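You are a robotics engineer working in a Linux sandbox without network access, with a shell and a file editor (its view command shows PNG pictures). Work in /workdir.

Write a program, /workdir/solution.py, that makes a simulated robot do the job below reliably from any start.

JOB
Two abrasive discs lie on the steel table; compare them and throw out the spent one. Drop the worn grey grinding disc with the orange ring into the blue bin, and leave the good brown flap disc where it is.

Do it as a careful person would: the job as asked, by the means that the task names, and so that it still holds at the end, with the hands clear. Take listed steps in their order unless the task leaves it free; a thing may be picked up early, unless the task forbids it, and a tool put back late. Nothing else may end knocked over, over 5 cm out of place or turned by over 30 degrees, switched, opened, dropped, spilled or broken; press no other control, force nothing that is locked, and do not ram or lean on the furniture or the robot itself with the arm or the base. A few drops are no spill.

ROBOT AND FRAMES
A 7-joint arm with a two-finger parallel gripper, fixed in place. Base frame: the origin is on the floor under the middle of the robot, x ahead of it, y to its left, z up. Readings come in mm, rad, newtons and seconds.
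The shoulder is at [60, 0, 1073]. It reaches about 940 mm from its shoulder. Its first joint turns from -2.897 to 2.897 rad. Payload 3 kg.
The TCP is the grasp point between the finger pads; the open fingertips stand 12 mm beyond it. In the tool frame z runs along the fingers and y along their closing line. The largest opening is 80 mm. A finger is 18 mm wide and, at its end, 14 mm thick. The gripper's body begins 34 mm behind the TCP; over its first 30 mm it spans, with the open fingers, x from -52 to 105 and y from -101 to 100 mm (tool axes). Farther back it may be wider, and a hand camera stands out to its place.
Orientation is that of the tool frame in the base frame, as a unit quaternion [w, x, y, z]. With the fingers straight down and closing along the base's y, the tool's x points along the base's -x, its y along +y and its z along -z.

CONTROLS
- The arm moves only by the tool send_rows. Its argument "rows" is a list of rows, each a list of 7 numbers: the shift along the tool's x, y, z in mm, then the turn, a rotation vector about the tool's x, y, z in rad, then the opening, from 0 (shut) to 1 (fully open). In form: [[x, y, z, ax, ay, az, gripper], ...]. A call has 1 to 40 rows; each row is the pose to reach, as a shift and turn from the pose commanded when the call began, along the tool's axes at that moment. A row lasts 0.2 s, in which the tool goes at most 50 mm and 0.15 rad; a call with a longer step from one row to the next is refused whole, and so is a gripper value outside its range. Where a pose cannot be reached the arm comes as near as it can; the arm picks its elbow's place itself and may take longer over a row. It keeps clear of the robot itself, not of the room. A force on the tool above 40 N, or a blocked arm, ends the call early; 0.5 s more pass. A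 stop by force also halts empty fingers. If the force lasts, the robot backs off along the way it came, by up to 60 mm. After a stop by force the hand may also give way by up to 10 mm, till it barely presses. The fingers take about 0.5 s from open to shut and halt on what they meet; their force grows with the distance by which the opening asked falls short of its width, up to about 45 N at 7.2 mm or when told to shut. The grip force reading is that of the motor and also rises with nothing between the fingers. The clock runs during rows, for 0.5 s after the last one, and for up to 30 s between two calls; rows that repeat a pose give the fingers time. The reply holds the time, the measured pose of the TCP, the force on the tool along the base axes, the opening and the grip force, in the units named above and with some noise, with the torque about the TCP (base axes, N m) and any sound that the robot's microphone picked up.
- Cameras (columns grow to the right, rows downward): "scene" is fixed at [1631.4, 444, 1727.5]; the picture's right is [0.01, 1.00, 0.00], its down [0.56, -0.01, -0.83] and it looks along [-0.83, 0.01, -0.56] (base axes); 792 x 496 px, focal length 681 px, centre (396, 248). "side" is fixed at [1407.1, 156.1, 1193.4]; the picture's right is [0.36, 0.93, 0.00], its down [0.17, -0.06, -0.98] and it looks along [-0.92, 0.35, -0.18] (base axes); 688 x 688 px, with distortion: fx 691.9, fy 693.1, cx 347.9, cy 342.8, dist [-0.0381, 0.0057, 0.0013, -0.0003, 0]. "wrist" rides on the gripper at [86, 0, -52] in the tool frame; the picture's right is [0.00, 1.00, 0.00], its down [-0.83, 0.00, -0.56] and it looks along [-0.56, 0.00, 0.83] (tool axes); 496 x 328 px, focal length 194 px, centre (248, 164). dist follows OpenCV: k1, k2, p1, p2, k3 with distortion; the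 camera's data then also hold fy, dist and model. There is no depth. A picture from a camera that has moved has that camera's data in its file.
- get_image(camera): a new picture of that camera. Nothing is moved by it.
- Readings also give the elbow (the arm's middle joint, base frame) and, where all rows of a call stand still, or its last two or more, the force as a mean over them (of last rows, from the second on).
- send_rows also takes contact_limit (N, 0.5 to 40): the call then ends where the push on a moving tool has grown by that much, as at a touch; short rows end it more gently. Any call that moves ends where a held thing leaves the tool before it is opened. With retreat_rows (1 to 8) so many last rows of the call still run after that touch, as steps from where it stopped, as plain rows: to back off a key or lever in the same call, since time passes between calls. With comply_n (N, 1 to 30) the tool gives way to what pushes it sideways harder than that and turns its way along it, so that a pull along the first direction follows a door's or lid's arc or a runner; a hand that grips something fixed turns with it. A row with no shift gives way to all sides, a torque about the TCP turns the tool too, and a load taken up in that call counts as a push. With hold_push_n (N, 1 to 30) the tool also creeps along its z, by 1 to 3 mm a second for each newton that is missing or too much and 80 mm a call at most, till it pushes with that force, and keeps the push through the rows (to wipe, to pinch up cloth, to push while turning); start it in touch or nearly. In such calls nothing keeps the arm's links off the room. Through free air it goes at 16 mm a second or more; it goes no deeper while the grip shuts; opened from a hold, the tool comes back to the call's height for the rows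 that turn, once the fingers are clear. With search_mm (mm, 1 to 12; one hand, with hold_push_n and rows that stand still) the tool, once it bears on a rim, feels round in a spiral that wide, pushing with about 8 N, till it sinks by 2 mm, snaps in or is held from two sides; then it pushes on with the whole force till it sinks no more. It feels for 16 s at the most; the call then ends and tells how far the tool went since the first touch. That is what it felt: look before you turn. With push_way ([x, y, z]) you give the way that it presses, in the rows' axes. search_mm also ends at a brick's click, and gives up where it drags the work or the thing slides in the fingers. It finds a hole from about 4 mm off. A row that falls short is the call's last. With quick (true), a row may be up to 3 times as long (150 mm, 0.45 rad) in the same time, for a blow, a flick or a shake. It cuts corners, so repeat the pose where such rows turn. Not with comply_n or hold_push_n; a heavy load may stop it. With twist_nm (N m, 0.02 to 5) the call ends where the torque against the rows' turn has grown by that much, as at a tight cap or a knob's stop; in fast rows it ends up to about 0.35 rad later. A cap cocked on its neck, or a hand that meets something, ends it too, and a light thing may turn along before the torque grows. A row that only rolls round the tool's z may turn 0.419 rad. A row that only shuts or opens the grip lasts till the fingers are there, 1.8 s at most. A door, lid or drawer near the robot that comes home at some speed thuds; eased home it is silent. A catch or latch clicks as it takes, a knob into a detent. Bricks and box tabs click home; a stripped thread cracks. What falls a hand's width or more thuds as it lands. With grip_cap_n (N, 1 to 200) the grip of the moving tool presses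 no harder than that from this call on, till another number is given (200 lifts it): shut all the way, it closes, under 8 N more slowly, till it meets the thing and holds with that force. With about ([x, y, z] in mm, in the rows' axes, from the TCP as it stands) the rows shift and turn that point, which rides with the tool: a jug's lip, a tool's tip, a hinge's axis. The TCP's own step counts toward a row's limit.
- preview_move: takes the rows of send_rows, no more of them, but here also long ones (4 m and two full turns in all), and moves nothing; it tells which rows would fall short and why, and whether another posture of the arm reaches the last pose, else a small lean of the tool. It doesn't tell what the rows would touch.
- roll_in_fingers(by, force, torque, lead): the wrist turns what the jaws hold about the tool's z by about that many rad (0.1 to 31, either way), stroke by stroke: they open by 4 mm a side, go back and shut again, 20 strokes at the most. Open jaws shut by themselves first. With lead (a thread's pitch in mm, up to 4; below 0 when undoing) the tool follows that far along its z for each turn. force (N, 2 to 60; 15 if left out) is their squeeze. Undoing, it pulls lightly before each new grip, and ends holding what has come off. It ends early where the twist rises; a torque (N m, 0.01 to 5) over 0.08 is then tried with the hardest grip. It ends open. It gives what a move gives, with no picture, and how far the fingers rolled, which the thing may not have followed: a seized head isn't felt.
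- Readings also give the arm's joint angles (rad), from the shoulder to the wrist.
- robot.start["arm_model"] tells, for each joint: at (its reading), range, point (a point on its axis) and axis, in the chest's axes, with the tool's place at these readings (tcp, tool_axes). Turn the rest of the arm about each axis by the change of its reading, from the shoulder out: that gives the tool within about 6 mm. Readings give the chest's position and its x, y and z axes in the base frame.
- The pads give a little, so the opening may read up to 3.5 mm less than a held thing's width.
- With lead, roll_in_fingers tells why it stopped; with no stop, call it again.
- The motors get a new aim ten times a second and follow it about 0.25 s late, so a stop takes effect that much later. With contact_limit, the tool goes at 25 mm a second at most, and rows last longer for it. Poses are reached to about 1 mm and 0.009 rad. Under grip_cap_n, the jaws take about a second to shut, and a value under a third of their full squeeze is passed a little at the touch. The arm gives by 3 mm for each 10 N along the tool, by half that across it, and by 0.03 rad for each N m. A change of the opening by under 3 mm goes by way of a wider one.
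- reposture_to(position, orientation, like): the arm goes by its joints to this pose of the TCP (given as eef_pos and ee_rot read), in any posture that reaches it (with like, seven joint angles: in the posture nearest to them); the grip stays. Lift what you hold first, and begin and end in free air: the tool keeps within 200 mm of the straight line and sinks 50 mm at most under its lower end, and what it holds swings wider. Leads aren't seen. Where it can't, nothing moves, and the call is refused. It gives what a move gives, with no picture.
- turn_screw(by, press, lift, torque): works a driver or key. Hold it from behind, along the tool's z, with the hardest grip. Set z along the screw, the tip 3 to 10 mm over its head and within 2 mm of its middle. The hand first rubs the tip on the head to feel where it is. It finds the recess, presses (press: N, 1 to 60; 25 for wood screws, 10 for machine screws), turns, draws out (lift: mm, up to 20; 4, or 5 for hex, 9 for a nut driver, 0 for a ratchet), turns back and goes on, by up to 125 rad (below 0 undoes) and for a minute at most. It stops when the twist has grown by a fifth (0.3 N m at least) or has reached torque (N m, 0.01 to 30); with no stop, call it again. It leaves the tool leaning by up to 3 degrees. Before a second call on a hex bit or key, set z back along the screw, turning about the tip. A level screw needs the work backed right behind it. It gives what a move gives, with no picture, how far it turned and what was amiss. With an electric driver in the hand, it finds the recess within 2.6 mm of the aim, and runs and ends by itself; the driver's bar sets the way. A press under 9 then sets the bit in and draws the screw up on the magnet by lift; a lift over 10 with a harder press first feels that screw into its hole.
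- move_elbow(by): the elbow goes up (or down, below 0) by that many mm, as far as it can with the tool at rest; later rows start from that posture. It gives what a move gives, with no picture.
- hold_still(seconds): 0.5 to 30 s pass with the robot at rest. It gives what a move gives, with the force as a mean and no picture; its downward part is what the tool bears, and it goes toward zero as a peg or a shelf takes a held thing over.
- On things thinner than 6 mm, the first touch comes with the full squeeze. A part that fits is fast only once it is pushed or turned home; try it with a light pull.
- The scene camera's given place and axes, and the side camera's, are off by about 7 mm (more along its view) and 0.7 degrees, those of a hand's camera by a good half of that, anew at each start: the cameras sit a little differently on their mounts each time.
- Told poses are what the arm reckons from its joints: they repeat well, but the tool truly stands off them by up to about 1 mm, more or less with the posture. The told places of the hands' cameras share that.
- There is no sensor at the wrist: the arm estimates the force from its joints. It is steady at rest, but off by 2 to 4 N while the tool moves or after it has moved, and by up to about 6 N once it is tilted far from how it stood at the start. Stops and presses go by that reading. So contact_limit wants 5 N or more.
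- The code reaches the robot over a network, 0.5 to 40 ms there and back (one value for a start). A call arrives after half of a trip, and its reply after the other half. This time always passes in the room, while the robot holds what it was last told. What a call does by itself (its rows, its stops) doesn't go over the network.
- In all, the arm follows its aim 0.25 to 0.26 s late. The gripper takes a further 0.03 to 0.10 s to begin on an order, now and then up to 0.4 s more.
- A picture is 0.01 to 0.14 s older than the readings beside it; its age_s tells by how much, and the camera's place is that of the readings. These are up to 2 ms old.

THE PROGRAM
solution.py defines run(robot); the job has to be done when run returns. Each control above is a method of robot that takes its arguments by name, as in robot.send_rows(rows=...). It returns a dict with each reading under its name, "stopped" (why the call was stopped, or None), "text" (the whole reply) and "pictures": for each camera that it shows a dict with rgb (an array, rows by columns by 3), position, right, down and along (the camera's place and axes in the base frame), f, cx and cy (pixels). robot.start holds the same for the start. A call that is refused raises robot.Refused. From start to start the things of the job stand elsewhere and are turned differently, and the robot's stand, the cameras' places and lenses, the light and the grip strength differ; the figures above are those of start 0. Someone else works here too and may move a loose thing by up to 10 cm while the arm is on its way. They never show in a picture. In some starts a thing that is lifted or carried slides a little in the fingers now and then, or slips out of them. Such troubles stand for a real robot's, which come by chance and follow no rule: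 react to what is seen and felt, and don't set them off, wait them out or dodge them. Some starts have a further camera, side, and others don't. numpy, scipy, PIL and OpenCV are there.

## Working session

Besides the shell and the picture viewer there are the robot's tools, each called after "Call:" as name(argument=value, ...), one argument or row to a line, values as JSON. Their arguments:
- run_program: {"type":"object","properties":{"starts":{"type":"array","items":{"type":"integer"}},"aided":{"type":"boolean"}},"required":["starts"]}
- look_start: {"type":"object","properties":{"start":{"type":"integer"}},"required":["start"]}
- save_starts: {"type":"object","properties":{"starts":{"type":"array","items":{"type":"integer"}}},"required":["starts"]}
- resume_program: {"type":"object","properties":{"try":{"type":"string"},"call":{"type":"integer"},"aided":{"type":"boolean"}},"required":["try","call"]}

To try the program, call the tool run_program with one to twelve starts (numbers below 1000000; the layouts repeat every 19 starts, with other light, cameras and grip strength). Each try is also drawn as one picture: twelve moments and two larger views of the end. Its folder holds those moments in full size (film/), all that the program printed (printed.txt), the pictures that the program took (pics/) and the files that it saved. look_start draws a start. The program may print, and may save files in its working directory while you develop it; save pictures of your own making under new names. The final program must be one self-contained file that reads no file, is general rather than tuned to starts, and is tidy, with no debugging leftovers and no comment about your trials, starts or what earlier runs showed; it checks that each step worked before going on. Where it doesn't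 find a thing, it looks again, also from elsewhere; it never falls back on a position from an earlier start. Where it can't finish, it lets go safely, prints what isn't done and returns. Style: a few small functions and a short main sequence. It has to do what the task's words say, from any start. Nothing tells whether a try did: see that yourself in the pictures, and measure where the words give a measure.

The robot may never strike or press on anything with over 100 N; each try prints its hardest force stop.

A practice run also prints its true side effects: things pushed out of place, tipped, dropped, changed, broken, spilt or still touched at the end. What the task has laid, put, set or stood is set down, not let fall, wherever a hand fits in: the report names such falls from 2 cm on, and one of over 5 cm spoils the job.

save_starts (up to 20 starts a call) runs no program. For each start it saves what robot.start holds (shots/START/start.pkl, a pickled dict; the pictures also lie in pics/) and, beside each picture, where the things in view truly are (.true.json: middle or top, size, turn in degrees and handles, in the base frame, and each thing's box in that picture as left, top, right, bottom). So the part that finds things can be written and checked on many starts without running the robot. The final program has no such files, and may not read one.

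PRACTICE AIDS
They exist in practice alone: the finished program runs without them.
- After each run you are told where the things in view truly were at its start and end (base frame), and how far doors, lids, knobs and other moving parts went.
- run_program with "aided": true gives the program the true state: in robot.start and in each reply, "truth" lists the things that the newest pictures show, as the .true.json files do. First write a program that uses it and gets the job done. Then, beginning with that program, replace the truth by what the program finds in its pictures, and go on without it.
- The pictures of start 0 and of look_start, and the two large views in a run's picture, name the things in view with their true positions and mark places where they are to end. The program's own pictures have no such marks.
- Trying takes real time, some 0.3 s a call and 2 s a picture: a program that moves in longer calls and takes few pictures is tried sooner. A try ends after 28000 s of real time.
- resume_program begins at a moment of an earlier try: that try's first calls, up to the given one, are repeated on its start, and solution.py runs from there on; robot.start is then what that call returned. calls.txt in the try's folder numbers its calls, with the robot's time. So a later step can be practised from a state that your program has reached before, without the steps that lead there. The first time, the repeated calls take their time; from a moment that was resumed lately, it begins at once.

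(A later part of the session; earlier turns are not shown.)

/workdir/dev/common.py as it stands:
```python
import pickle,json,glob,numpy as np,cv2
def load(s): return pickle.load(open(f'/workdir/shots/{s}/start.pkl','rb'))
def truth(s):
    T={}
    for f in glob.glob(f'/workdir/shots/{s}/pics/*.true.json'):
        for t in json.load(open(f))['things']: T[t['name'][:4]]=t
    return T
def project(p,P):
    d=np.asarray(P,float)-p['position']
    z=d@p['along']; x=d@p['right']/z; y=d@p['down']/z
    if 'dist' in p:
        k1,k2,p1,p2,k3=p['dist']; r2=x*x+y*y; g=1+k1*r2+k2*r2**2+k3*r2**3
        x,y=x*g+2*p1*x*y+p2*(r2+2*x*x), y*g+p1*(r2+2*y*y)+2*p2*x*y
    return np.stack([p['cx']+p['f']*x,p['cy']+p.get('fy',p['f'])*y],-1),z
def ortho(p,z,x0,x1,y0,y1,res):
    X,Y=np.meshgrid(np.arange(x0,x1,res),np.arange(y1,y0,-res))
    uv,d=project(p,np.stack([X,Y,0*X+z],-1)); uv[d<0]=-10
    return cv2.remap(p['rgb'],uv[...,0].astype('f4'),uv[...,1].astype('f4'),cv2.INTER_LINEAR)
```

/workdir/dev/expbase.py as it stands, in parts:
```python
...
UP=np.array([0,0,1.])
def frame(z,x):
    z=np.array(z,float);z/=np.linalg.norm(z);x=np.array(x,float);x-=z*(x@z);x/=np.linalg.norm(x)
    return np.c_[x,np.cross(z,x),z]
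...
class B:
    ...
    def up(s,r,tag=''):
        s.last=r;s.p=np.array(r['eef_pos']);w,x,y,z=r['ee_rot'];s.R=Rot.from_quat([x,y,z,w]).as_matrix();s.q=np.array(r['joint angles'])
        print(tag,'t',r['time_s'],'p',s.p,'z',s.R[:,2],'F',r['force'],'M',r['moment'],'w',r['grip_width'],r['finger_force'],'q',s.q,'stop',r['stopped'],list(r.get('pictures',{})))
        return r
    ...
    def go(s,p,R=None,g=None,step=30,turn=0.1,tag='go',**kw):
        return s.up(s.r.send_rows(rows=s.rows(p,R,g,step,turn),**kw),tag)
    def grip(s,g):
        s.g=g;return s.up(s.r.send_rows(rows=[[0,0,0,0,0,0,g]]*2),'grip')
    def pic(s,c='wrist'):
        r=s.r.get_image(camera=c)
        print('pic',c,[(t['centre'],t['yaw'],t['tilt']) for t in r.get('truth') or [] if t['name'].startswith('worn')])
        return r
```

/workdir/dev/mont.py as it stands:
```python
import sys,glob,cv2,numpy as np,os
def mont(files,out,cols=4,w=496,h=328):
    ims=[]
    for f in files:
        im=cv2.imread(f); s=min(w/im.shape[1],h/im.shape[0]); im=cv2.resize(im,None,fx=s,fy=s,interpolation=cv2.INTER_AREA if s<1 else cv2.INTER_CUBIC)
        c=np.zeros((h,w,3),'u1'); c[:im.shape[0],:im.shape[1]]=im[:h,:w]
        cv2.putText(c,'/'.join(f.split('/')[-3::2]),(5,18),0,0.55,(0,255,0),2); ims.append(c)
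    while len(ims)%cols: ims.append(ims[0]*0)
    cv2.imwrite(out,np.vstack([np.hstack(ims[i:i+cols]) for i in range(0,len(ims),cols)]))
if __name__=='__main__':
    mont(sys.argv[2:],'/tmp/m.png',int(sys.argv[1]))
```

View /tmp/m.png

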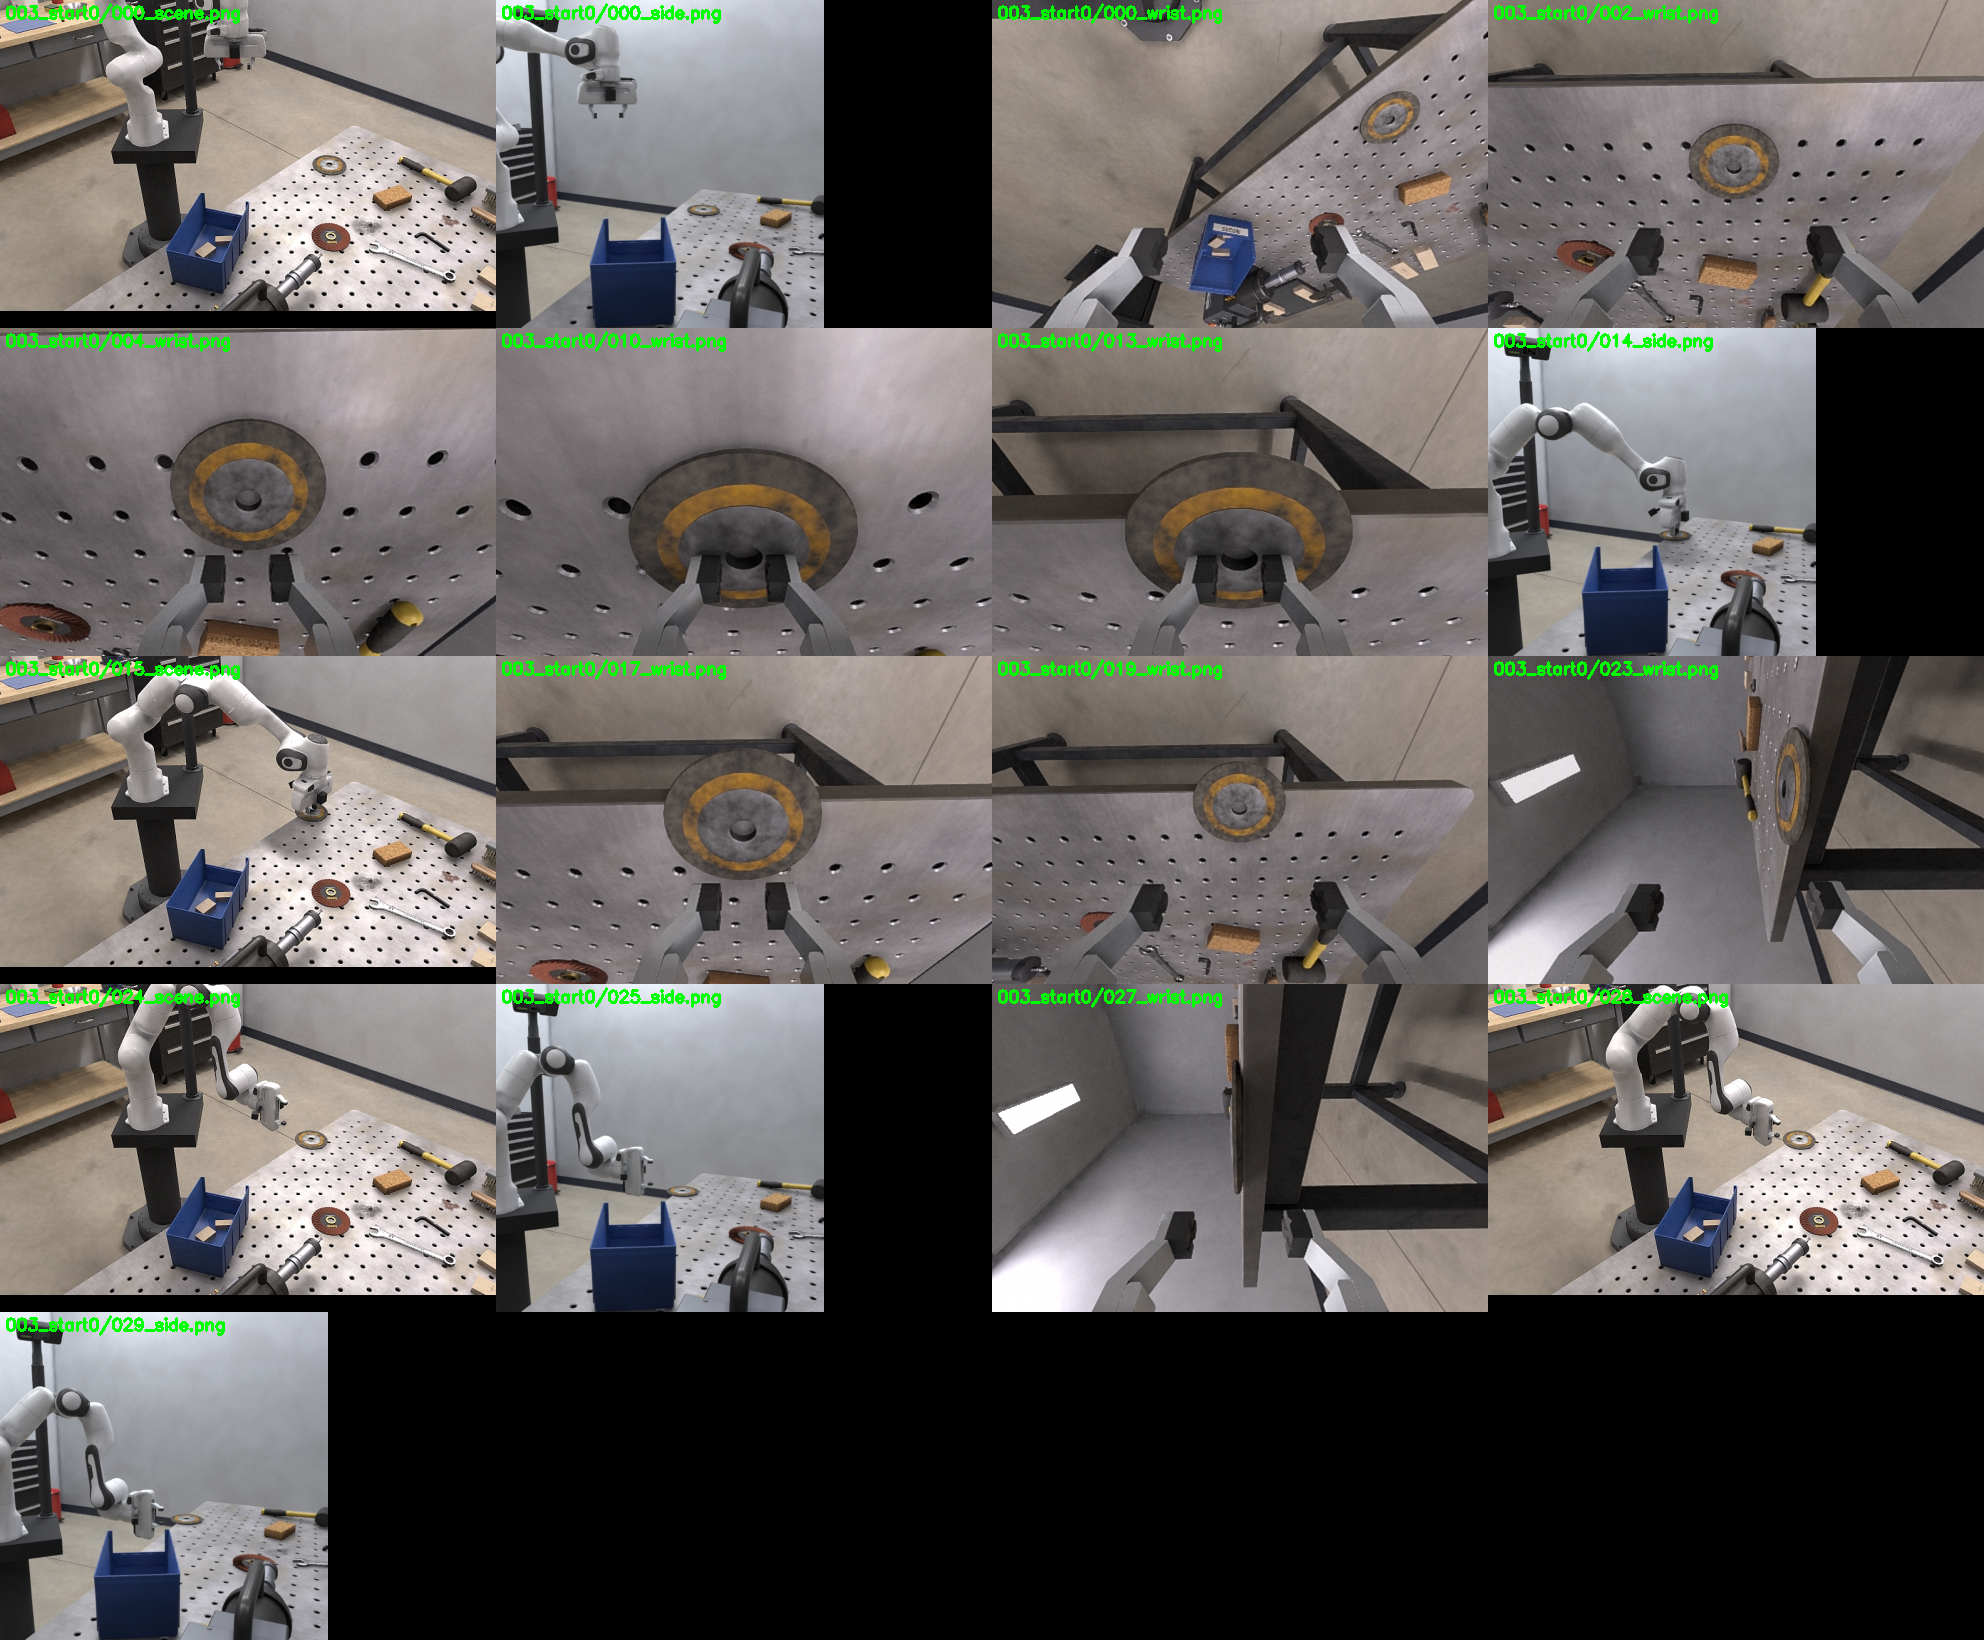

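```bash
cd /workdir; tail -5 runs/003_start0/calls.txt | cut -c1-200; cat dev/expbase.py > solution.py; cat >> solution.py <<'E'
def run(robot):
    b=B(robot)
    n=np.array([.712,.702,0]);t=np.array([-.702,.712,0])
    e=np.array([294,673,803.]);Rp=frame(n,-t)
    b.g=0.5
    b.go(e-n*75,Rp);b.pic()
    b.go(e-n*48,Rp,step=4,contact_limit=6);b.pic()
    b.grip(0);b.pic();b.pic('side')
    b.up(robot.hold_still(seconds=0.5),'still')
    b.go(b.p+UP*20,step=6);b.pic()
    b.up(robot.hold_still(seconds=0.5),'still')
    far=b.p+n*110
    for a in (15,30,45,60,75,90):
        z=n*np.cos(np.radians(a))-UP*np.sin(np.radians(a))
        rows=b.rows(far-z*110,frame(z,-t),turn=0.07)
        print(robot.preview_move(rows=rows)['text'])
        b.go(far-z*110,frame(z,-t),turn=0.07);b.pic('side')
    b.pic()
E
```

```text
22 19.7 s get_image
23 20.9 s send_rows
24 20.9 s get_image
25 21.0 s get_image
26 21.1 s get_image
```

Call:
resume_program(
  try="runs/003_start0",
  call=23,
  aided=true,
)

```text
start 0: the program ran to its end; ended at 37 s after 30 calls; force stops 0; side effects: worn disc is still touched; picture: runs/004_start0/film.png
truly, at the start (base frame, mm): worn grinding disc middle [354.0, 733.0, 805.0], turned 15.0 degrees; offcut bin middle [788.0, 335.0, 862.0], turned -107.0 degrees; four-and-a-half-inch coarse flap disc middle [716.0, 680.0, 803.0], turned -91.0 degrees
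truly, at the end (base frame, mm): worn grinding disc middle [337.0, 717.0, 883.0], turned -45.0 degrees; offcut bin middle [788.0, 335.0, 862.0], turned -107.0 degrees; four-and-a-half-inch coarse flap disc middle [716.0, 680.0, 803.0], turned -91.0 degrees; sanding block middle [552.0, 905.0, 815.0], turned -65.0 degrees; rubber mallet middle [438.0, 1075.0, 829.0], turned 35.0 degrees
op None []
pic wrist [([294.0, 673.0, 805.0], 13.0, 0)]
go t 23.9 p [259.8 640.  803.4] z [ 0.71  0.7  -0.  ] F [-0.4, -2.2, -0.8] M [0.2, -0.04, 0.01] w 40.0 0.1 q [ 1.56  0.83 -0.13  1.99 -2.4   1.26  1.42] stop None []
pic wrist [([294.0, 673.0, 805.0], 13.0, 0)]
grip t 25.1 p [260.  640.5 804.9] z [0.71 0.7  0.  ] F [0.3, -2.1, 3.4] M [0.02, 0.07, 0.07] w 9.4 44.9 q [ 1.56  0.83 -0.13  1.99 -2.4   1.27  1.42] stop None []
pic wrist [([294.0, 674.0, 805.0], 13.0, 0)]
pic side [([294.0, 674.0, 805.0], 13.0, 0)]
still t 26.2 p [260.  640.5 804.9] z [0.71 0.7  0.  ] F [0.4, -2.0, 3.3] M [0.05, 0.05, 0.07] w 9.4 45.3 q [ 1.56  0.83 -0.13  1.99 -2.4   1.27  1.42] stop None []
go t 27.6 p [259.7 639.2 822.7] z [ 0.71  0.7  -0.  ] F [-0.1, -2.0, -2.6] M [0.23, -0.02, 0.01] w 9.4 45.1 q [ 1.56  0.78 -0.13  2.02 -2.4   1.25  1.41] stop None []
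pic wrist [([294.0, 673.0, 822.0], 13.0, 0)]
still t 28.6 p [259.5 639.3 822.6] z [ 0.71  0.7  -0.  ] F [0.2, -1.9, -2.2] M [0.25, -0.07, 0.0] w 9.4 44.8 q [ 1.56  0.78 -0.13  2.02 -2.4   1.25  1.41] stop None []
every row is in reach
go t 30.1 p [261.8 641.9 851.6] z [ 0.69  0.68 -0.26] F [1.0, -1.6, -3.6] M [0.2, 0.01, 0.16] w 9.4 44.8 q [ 1.49  0.62 -0.11  2.03 -2.37  0.88  1.26] stop None []
pic side [([295.0, 675.0, 839.0], 12.0, 15)]
every row is in reach
go t 31.5 p [270.2 649.4 877.9] z [ 0.62  0.61 -0.5 ] F [1.5, -2.2, -2.2] M [0.2, 0.23, 0.01] w 9.4 45.0 q [ 1.4   0.55 -0.11  1.94 -2.16  0.51  1.  ] stop None []
pic side [([299.0, 679.0, 853.0], 9.0, 30)]
every row is in reach
go t 33.0 p [282.8 663.  899.6] z [ 0.5   0.5  -0.71] F [1.1, -2.3, -2.1] M [0.36, -0.01, 0.01] w 9.4 45.3 q [ 1.34  0.55 -0.14  1.87 -1.56  0.25  0.36] stop None []
pic side [([306.0, 687.0, 865.0], 3.0, 45)]
every row is in reach
go t 34.4 p [297.8 677.7 917.4] z [ 0.37  0.35 -0.86] F [-0.8, -2.8, -1.7] M [0.22, -0.13, 0.07] w 9.4 45.1 q [ 1.1   0.56  0.14  1.83 -0.84  0.39 -0.43] stop None []
pic side [([315.0, 694.0, 875.0], -6.0, 60)]
every row is in reach
go t 35.9 p [318.1 696.1 930.1] z [ 0.18  0.18 -0.97] F [0.3, -1.4, -2.1] M [0.19, -0.04, -0.02] w 9.4 45.3 q [ 0.93  0.67  0.36  1.57 -0.48  0.74 -0.83] stop None []
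pic side [([326.0, 705.0, 883.0], -23.0, 75)]
every row is in reach
go t 37.3 p [337.2 717.3 932.2] z [-0.  0. -1.] F [0.4, -1.3, -2.9] M [0.13, -0.09, 0.08] w 9.4 44.7 q [ 0.95  0.91  0.41  1.1  -0.35  1.19 -1.  ] stop None []
pic side [([337.0, 718.0, 884.0], -45.0, 90)]
pic wrist [([337.0, 717.0, 884.0], -45.0, 90)]
```

```bash
cd /workdir; python3 dev/mont.py 4 $(ls runs/004_start0/pics/*.png | tail -12)
```

```text
(no output)
```

View /tmp/m.png

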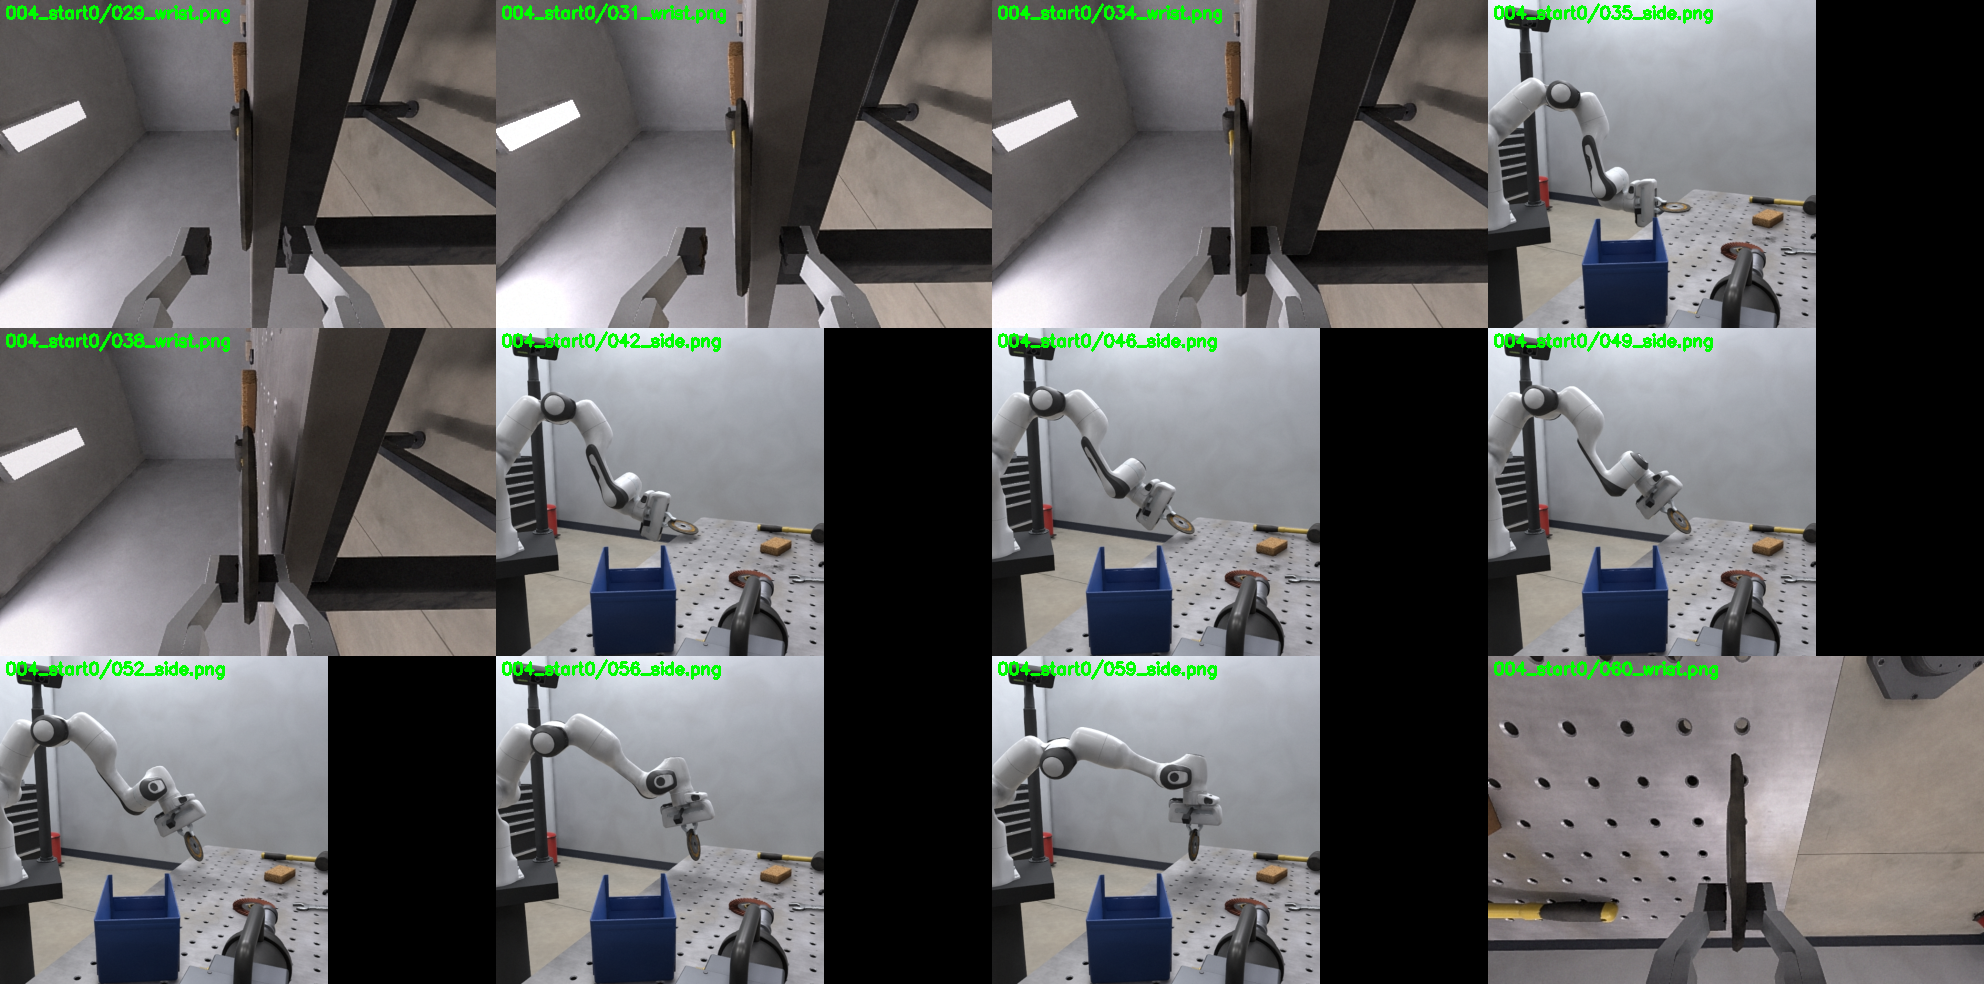

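```bash
cd /workdir; tail -4 runs/004_start0/calls.txt | cut -c1-200; cat dev/expbase.py > solution.py; cat >> solution.py <<'E'
def run(robot):
    b=B(robot);b.g=0
    b.go(b.p+UP*130-np.array([20,40,0]));b.pic()
    c=np.array([788,335,0.]);a=np.radians(-17);L=np.array([np.cos(a),np.sin(a),0]);W=np.cross(UP,L)
    print(robot.preview_move(rows=b.rows(c-L*100+UP*1065,frame(-UP,-W)))['text'])
    b.go(c-L*200+W*150+UP*1065,frame(-UP,-W));b.pic()
    b.go(c-L*60+UP*1065,frame(-UP,-W));b.pic()
    th=np.radians(20);z=L*np.sin(th)-UP*np.cos(th);R=frame(z,-W)
    low=c+L*62+UP*817
    b.go(low-z*110+UP*135,R);b.pic();b.pic('side')
    b.go(low-z*110+UP*30,R);b.pic()
    b.go(low-z*110,R,step=4,contact_limit=5);b.pic();b.pic('side');b.pic('scene')
    b.grip(0.3);b.pic()
    b.grip(0.6);b.pic()
    b.grip(1);b.pic();b.pic('scene')
    b.go(b.p+UP*40,step=8);b.pic()
    b.go(b.p+UP*100);b.pic();b.pic('scene')
E
```

```text
50 36.0 s preview_move
51 37.3 s send_rows
52 37.3 s get_image
53 37.4 s get_image
```

Call:
resume_program(
  try="runs/004_start0",
  call=51,
  aided=true,
)

```text
start 0: the program ran to its end; ended at 58 s after 28 calls; force stops 0; side effects: none; picture: runs/005_start0/film.png
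truly, at the start (base frame, mm): worn grinding disc middle [354.0, 733.0, 805.0], turned 15.0 degrees; offcut bin middle [788.0, 335.0, 862.0], turned -107.0 degrees; four-and-a-half-inch coarse flap disc middle [716.0, 680.0, 803.0], turned -91.0 degrees
truly, at the end (base frame, mm): worn grinding disc middle [806.0, 337.0, 827.0], turned -51.0 degrees; offcut bin middle [788.0, 335.0, 862.0], turned -107.0 degrees; four-and-a-half-inch coarse flap disc middle [716.0, 680.0, 803.0], turned -91.0 degrees; plywood offcut middle [869.0, 323.0, 813.0], turned -92.0 degrees; plywood offcut middle [739.0, 366.0, 813.0], turned -87.0 degrees; drill spindle middle [912.0, 560.0, 862.0], turned to -0.0 degrees (shut 0.0, open 360.0); drill head speed dial middle [1135.0, 316.0, 936.0], turned to -45.0 degrees (shut -45.0, open 45.0); drill tool head middle [1075.0, 382.0, 890.0], turned -133.0 degrees; drill head rocker switch middle [1170.0, 348.0, 930.0], turned to -12.0 degrees (shut -12.0, open 12.0); pack one catch middle [1206.0, 281.0, 918.0], turned to -0.0 degrees (shut 0.0, open 9.0); drill battery middle [1207.0, 279.0, 862.0], turned -134.0 degrees
truly, parts that move: drill spindle turns from 0 (shut) to 360 (open) degrees: -0 at the start, -0 to -0 on the way, -0 at the end; drill head speed dial turns from -45 (shut) to 45 (open) degrees: -45 at the start, -45 to -45 on the way, -45 at the end; drill head rocker switch turns from -12 (shut) to 12 (open) degrees: -12 at the start, -12 to -12 on the way, -12 at the end; pack one catch turns from 0 (shut) to 9 (open) degrees: -0 at the start, -0 to -0 on the way, -0 at the end
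.6  546.4 1064.3] z [-0. -0. -1.] F [0.4, -0.5, -4.0] M [0.17, 0.01, -0.13] w 9.4 44.8 q [ 0.72  1.03  0.21  0.49 -0.18  1.64 -0.55] stop None []
pic wrist [([614.0, 547.0, 1016.0], -102.0, 90)]
go t 44.4 p [ 729.7  353.  1065.1] z [ 0.  0. -1.] F [-0.1, -1.3, -4.0] M [0.1, -0.11, 0.09] w 9.4 45.5 q [ 0.43  0.76  0.1   0.96 -0.07  1.42 -0.76] stop None []
pic wrist [([730.0, 353.0, 1016.0], -107.0, 90)]
go t 46.5 p [ 811.2  326.4 1055.1] z [ 0.33 -0.1  -0.94] F [0.8, -1.8, -2.7] M [0.24, 0.18, 0.16] w 9.4 45.3 q [ 0.46  0.83 -0.01  0.94 -0.26  1.12 -0.73] stop None []
pic wrist [([827.0, 322.0, 1009.0], -78.0, 70)]
pic side [([827.0, 322.0, 1009.0], -78.0, 70)]
go t 48.7 p [811.9 327.5 950.7] z [ 0.33 -0.1  -0.94] F [1.3, -0.8, -3.7] M [0.16, 0.07, 0.07] w 9.4 44.7 q [ 0.46  0.9  -0.01  1.09 -0.28  0.92 -0.68] stop None []
pic wrist [([827.0, 323.0, 905.0], -78.0, 70)]
go t 51.1 p [811.4 329.  927.9] z [ 0.33 -0.11 -0.94] F [-0.6, -1.1, -0.8] M [0.2, -0.14, 0.03] w 9.4 45.3 q [ 0.47  0.92 -0.02  1.1  -0.3   0.88 -0.66] stop stopped in row 8: the force on the tool changed by as much as was asked; the commanded pose now lies on the row's line, as far along as the tool got []
pic wrist [([827.0, 324.0, 882.0], -78.0, 70)]
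pic side [([827.0, 324.0, 882.0], -78.0, 70)]
pic scene [([827.0, 324.0, 882.0], -78.0, 70)]
grip t 52.4 p [811.4 329.  927.8] z [ 0.33 -0.11 -0.94] F [-0.9, -0.6, -1.2] M [0.07, -0.25, 0.02] w 24.4 0.2 q [ 0.47  0.92 -0.02  1.1  -0.3   0.87 -0.66] stop None []
pic wrist [([824.0, 326.0, 881.0], -74.0, 66)]
grip t 53.6 p [811.3 328.8 927.5] z [ 0.32 -0.11 -0.94] F [-0.1, -0.5, -1.8] M [-0.02, -0.05, 0.09] w 48.4 0.2 q [ 0.46  0.93 -0.02  1.09 -0.29  0.89 -0.66] stop None []
pic wrist [([818.0, 328.0, 878.0], -69.0, 60)]
grip t 54.8 p [811.3 328.8 927.4] z [ 0.32 -0.11 -0.94] F [-0.7, -0.4, -1.5] M [0.03, -0.04, 0.1] w 80.0 0.1 q [ 0.46  0.93 -0.02  1.09 -0.29  0.89 -0.66] stop None []
pic wrist [([813.0, 330.0, 874.0], -63.0, 52)]
pic scene [([813.0, 330.0, 874.0], -63.0, 52)]
go t 56.4 p [811.2 328.6 967.5] z [ 0.32 -0.11 -0.94] F [0.4, -0.6, -1.2] M [0.03, 0.07, -0.02] w 80.0 0.0 q [ 0.46  0.88 -0.01  1.07 -0.28  0.95 -0.68] stop None []
pic wrist [([806.0, 337.0, 827.0], -51.0, 0)]
go t 57.8 p [ 811.1  328.  1067.3] z [ 0.33 -0.1  -0.94] F [0.0, -2.7, -1.7] M [0.15, -0.02, 0.09] w 80.0 0.0 q [ 0.46  0.84  0.    0.9  -0.26  1.16 -0.74] stop None []
pic wrist [([806.0, 337.0, 827.0], -51.0, 0)]
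pic scene [([806.0, 337.0, 827.0], -51.0, 0)]
```

```bash
cd /workdir; python3 dev/mont.py 4 $(ls runs/005_start0/pics/*.png | tail -16); head -20 runs/005_start0/printed.txt
```

```text
start t 37.3 p [337.2 717.3 932. ] z [-0.  0. -1.] F [0.4, -1.3, -2.9] M [0.13, -0.09, 0.08] w 9.4 44.4 q [ 0.95  0.91  0.41  1.1  -0.35  1.19 -1.  ] stop None []
go t 39.0 p [ 317.9  676.9 1062.1] z [-0.  0. -1.] F [0.2, -1.6, -3.4] M [0.16, -0.1, 0.05] w 9.4 44.7 q [ 0.89  0.63  0.47  1.24 -0.28  1.33 -1.01] stop None []
pic wrist [([317.0, 677.0, 1013.0], -45.0, 90)]
every row is in reach
go t 42.1 p [ 614.6  546.4 1064.3] z [-0. -0. -1.] F [0.4, -0.5, -4.0] M [0.17, 0.01, -0.13] w 9.4 44.8 q [ 0.72  1.03  0.21  0.49 -0.18  1.64 -0.55] stop None []
pic wrist [([614.0, 547.0, 1016.0], -102.0, 90)]
go t 44.4 p [ 729.7  353.  1065.1] z [ 0.  0. -1.] F [-0.1, -1.3, -4.0] M [0.1, -0.11, 0.09] w 9.4 45.5 q [ 0.43  0.76  0.1   0.96 -0.07  1.42 -0.76] stop None []
pic wrist [([730.0, 353.0, 1016.0], -107.0, 90)]
go t 46.5 p [ 811.2  326.4 1055.1] z [ 0.33 -0.1  -0.94] F [0.8, -1.8, -2.7] M [0.24, 0.18, 0.16] w 9.4 45.3 q [ 0.46  0.83 -0.01  0.94 -0.26  1.12 -0.73] stop None []
pic wrist [([827.0, 322.0, 1009.0], -78.0, 70)]
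pic side [([827.0, 322.0, 1009.0], -78.0, 70)]
go t 48.7 p [811.9 327.5 950.7] z [ 0.33 -0.1  -0.94] F [1.3, -0.8, -3.7] M [0.16, 0.07, 0.07] w 9.4 44.7 q [ 0.46  0.9  -0.01  1.09 -0.28  0.92 -0.68] stop None []
pic wrist [([827.0, 323.0, 905.0], -78.0, 70)]
go t 51.1 p [811.4 329.  927.9] z [ 0.33 -0.11 -0.94] F [-0.6, -1.1, -0.8] M [0.2, -0.14, 0.03] w 9.4 45.3 q [ 0.47  0.92 -0.02  1.1  -0.3   0.88 -0.66] stop stopped in row 8: the force on the tool changed by as much as was asked; the commanded pose now lies on the row's line, as far along as the tool got []
pic wrist [([827.0, 324.0, 882.0], -78.0, 70)]
pic side [([827.0, 324.0, 882.0], -78.0, 70)]
pic scene [([827.0, 324.0, 882.0], -78.0, 70)]
grip t 52.4 p [811.4 329.  927.8] z [ 0.33 -0.11 -0.94] F [-0.9, -0.6, -1.2] M [0.07, -0.25, 0.02] w 24.4 0.2 q [ 0.47  0.92 -0.02  1.1  -0.3   0.87 -0.66] stop None []
pic wrist [([824.0, 326.0, 881.0], -74.0, 66)]
grip t 53.6 p [811.3 328.8 927.5] z [ 0.32 -0.11 -0.94] F [-0.1, -0.5, -1.8] M [-0.02, -0.05, 0.09] w 48.4 0.2 q [ 0.46  0.93 -0.02  1.09 -0.29  0.89 -0.66] stop None []
```

View /tmp/m.png

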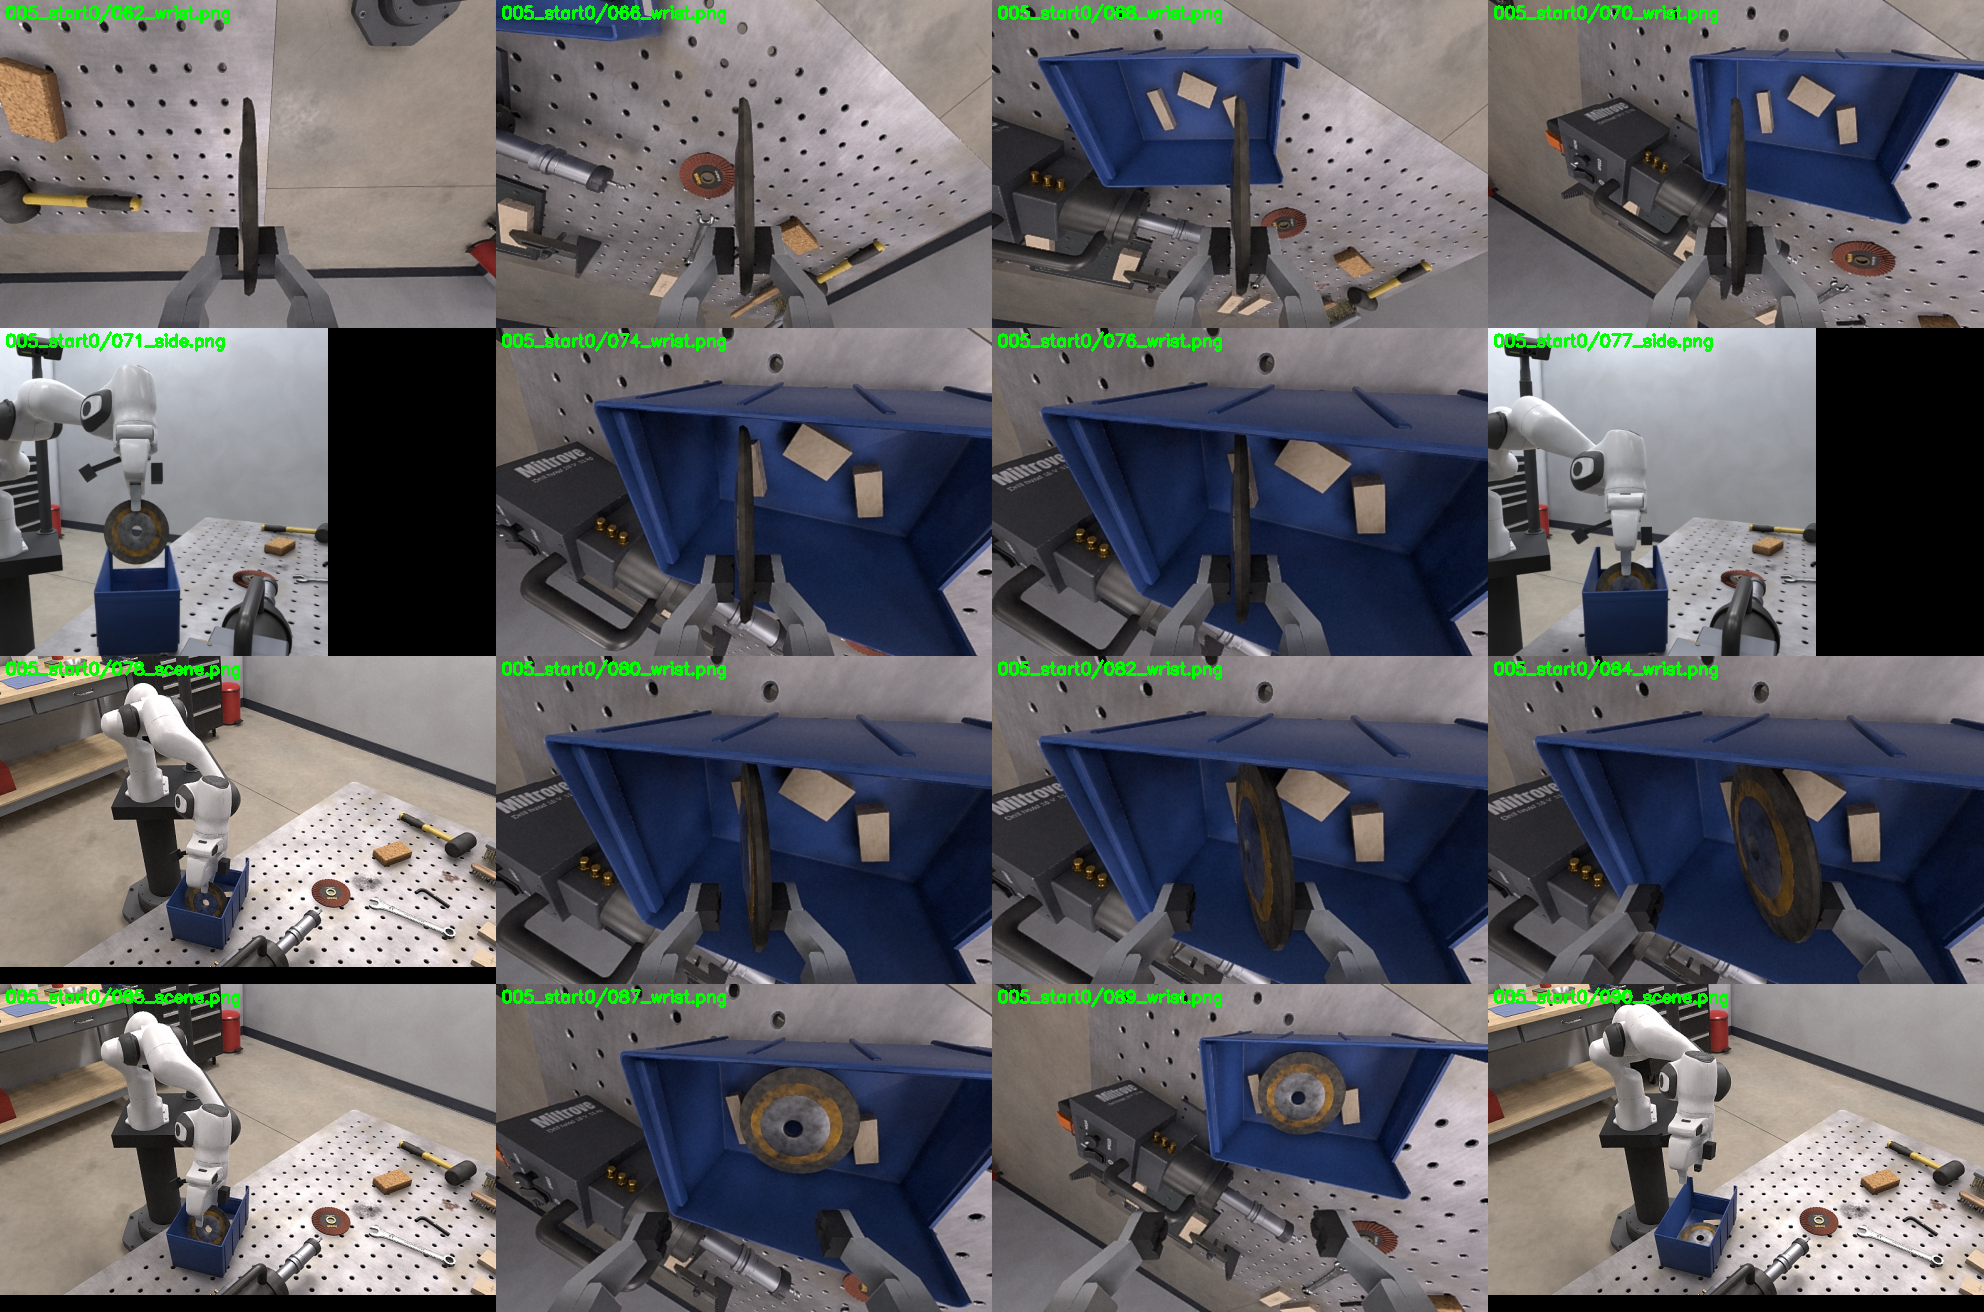

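```bash
cd /workdir; cat >> dev/common.py <<'E'
def loadpic(f):
    p=json.load(open(f.replace('.png','.json')))
    p={k:(np.array(v) if isinstance(v,list) else v) for k,v in p.items()}
    p['rgb']=cv2.imread(f)[:,:,::-1].copy(); return p
E
python3 - <<'E'
import sys; sys.path.insert(0,'dev')
from common import *
np.set_printoptions(precision=2,suppress=True,linewidth=200)
p=loadpic('runs/003_start0/pics/004_wrist.png')
im=ortho(p,806,254,454,633,833,0.25)
p2=loadpic('runs/003_start0/pics/019_wrist.png')
im2=ortho(p2,800,94,494,473,873,0.5)
cv2.imwrite('/tmp/o.png',np.hstack([im,im2])[:,:,::-1])
f=im.astype(float);s=f.sum(2);y=(f[...,1]-f[...,2])/s
m=y>0.12;Y,X=np.nonzero(m);(cx,cy),(a,b),_=cv2.fitEllipse(cv2.convexHull(np.c_[X,Y]));print(254+cx/4,833-cy/4,a/8,b/8)
Y,X=np.mgrid[:800,:800];r=np.hypot(X-cx,Y-cy)/4
for k in range(0,72,2): 
    q=(r>=k)&(r<k+2);print(k,f[q].mean(0),y[q].mean().round(3))
E
```

```text
373.60125732421875 734.4775924682617 54.76765060424805 94.9398422241211
0 [94.12 89.98 92.33] -0.008
2 [92.51 89.05 90.99] -0.007
4 [81.74 78.46 80.24] -0.007
6 [76.76 73.52 75.05] -0.006
8 [78.82 75.45 76.93] -0.006
10 [80.89 77.5  78.98] -0.006
12 [83.44 79.8  81.61] -0.007
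14 [85.13 81.51 83.36] -0.007
16 [83.71 80.24 81.97] -0.007
18 [80.58 77.13 78.49] -0.005
20 [77.81 73.82 74.41] -0.002
22 [80.42 73.97 71.53] 0.011
24 [87.39 77.6  70.62] 0.029
26 [91.42 79.32 68.98] 0.042
28 [92.05 78.73 66.6 ] 0.05
30 [91.33 77.47 64.83] 0.053
32 [91.26 77.77 65.58] 0.052
34 [90.63 78.12 66.59] 0.048
36 [90.6  78.25 67.  ] 0.047
38 [89.43 77.33 66.7 ] 0.045
40 [89.33 77.52 67.11] 0.044
42 [89.79 77.73 67.03] 0.045
44 [91.37 78.84 67.  ] 0.048
46 [93.63 80.5  68.16] 0.049
48 [96.07 82.26 69.12] 0.052
50 [94.31 79.67 65.41] 0.056
52 [96.9  82.74 69.24] 0.053
54 [99.13 85.83 73.74] 0.046
56 [100.55  88.44  78.73] 0.038
58 [98.91 88.75 82.34] 0.026
60 [94.04 86.47 83.87] 0.013
62 [91.71 85.52 84.82] 0.005
64 [92.5  86.45 86.07] 0.004
66 [91.22 85.3  85.28] 0.002
68 [90.28 84.62 84.84] nan
70 [92.69 86.99 87.51] -0.001<stdin>:9: RuntimeWarning: invalid value encountered in divide
```

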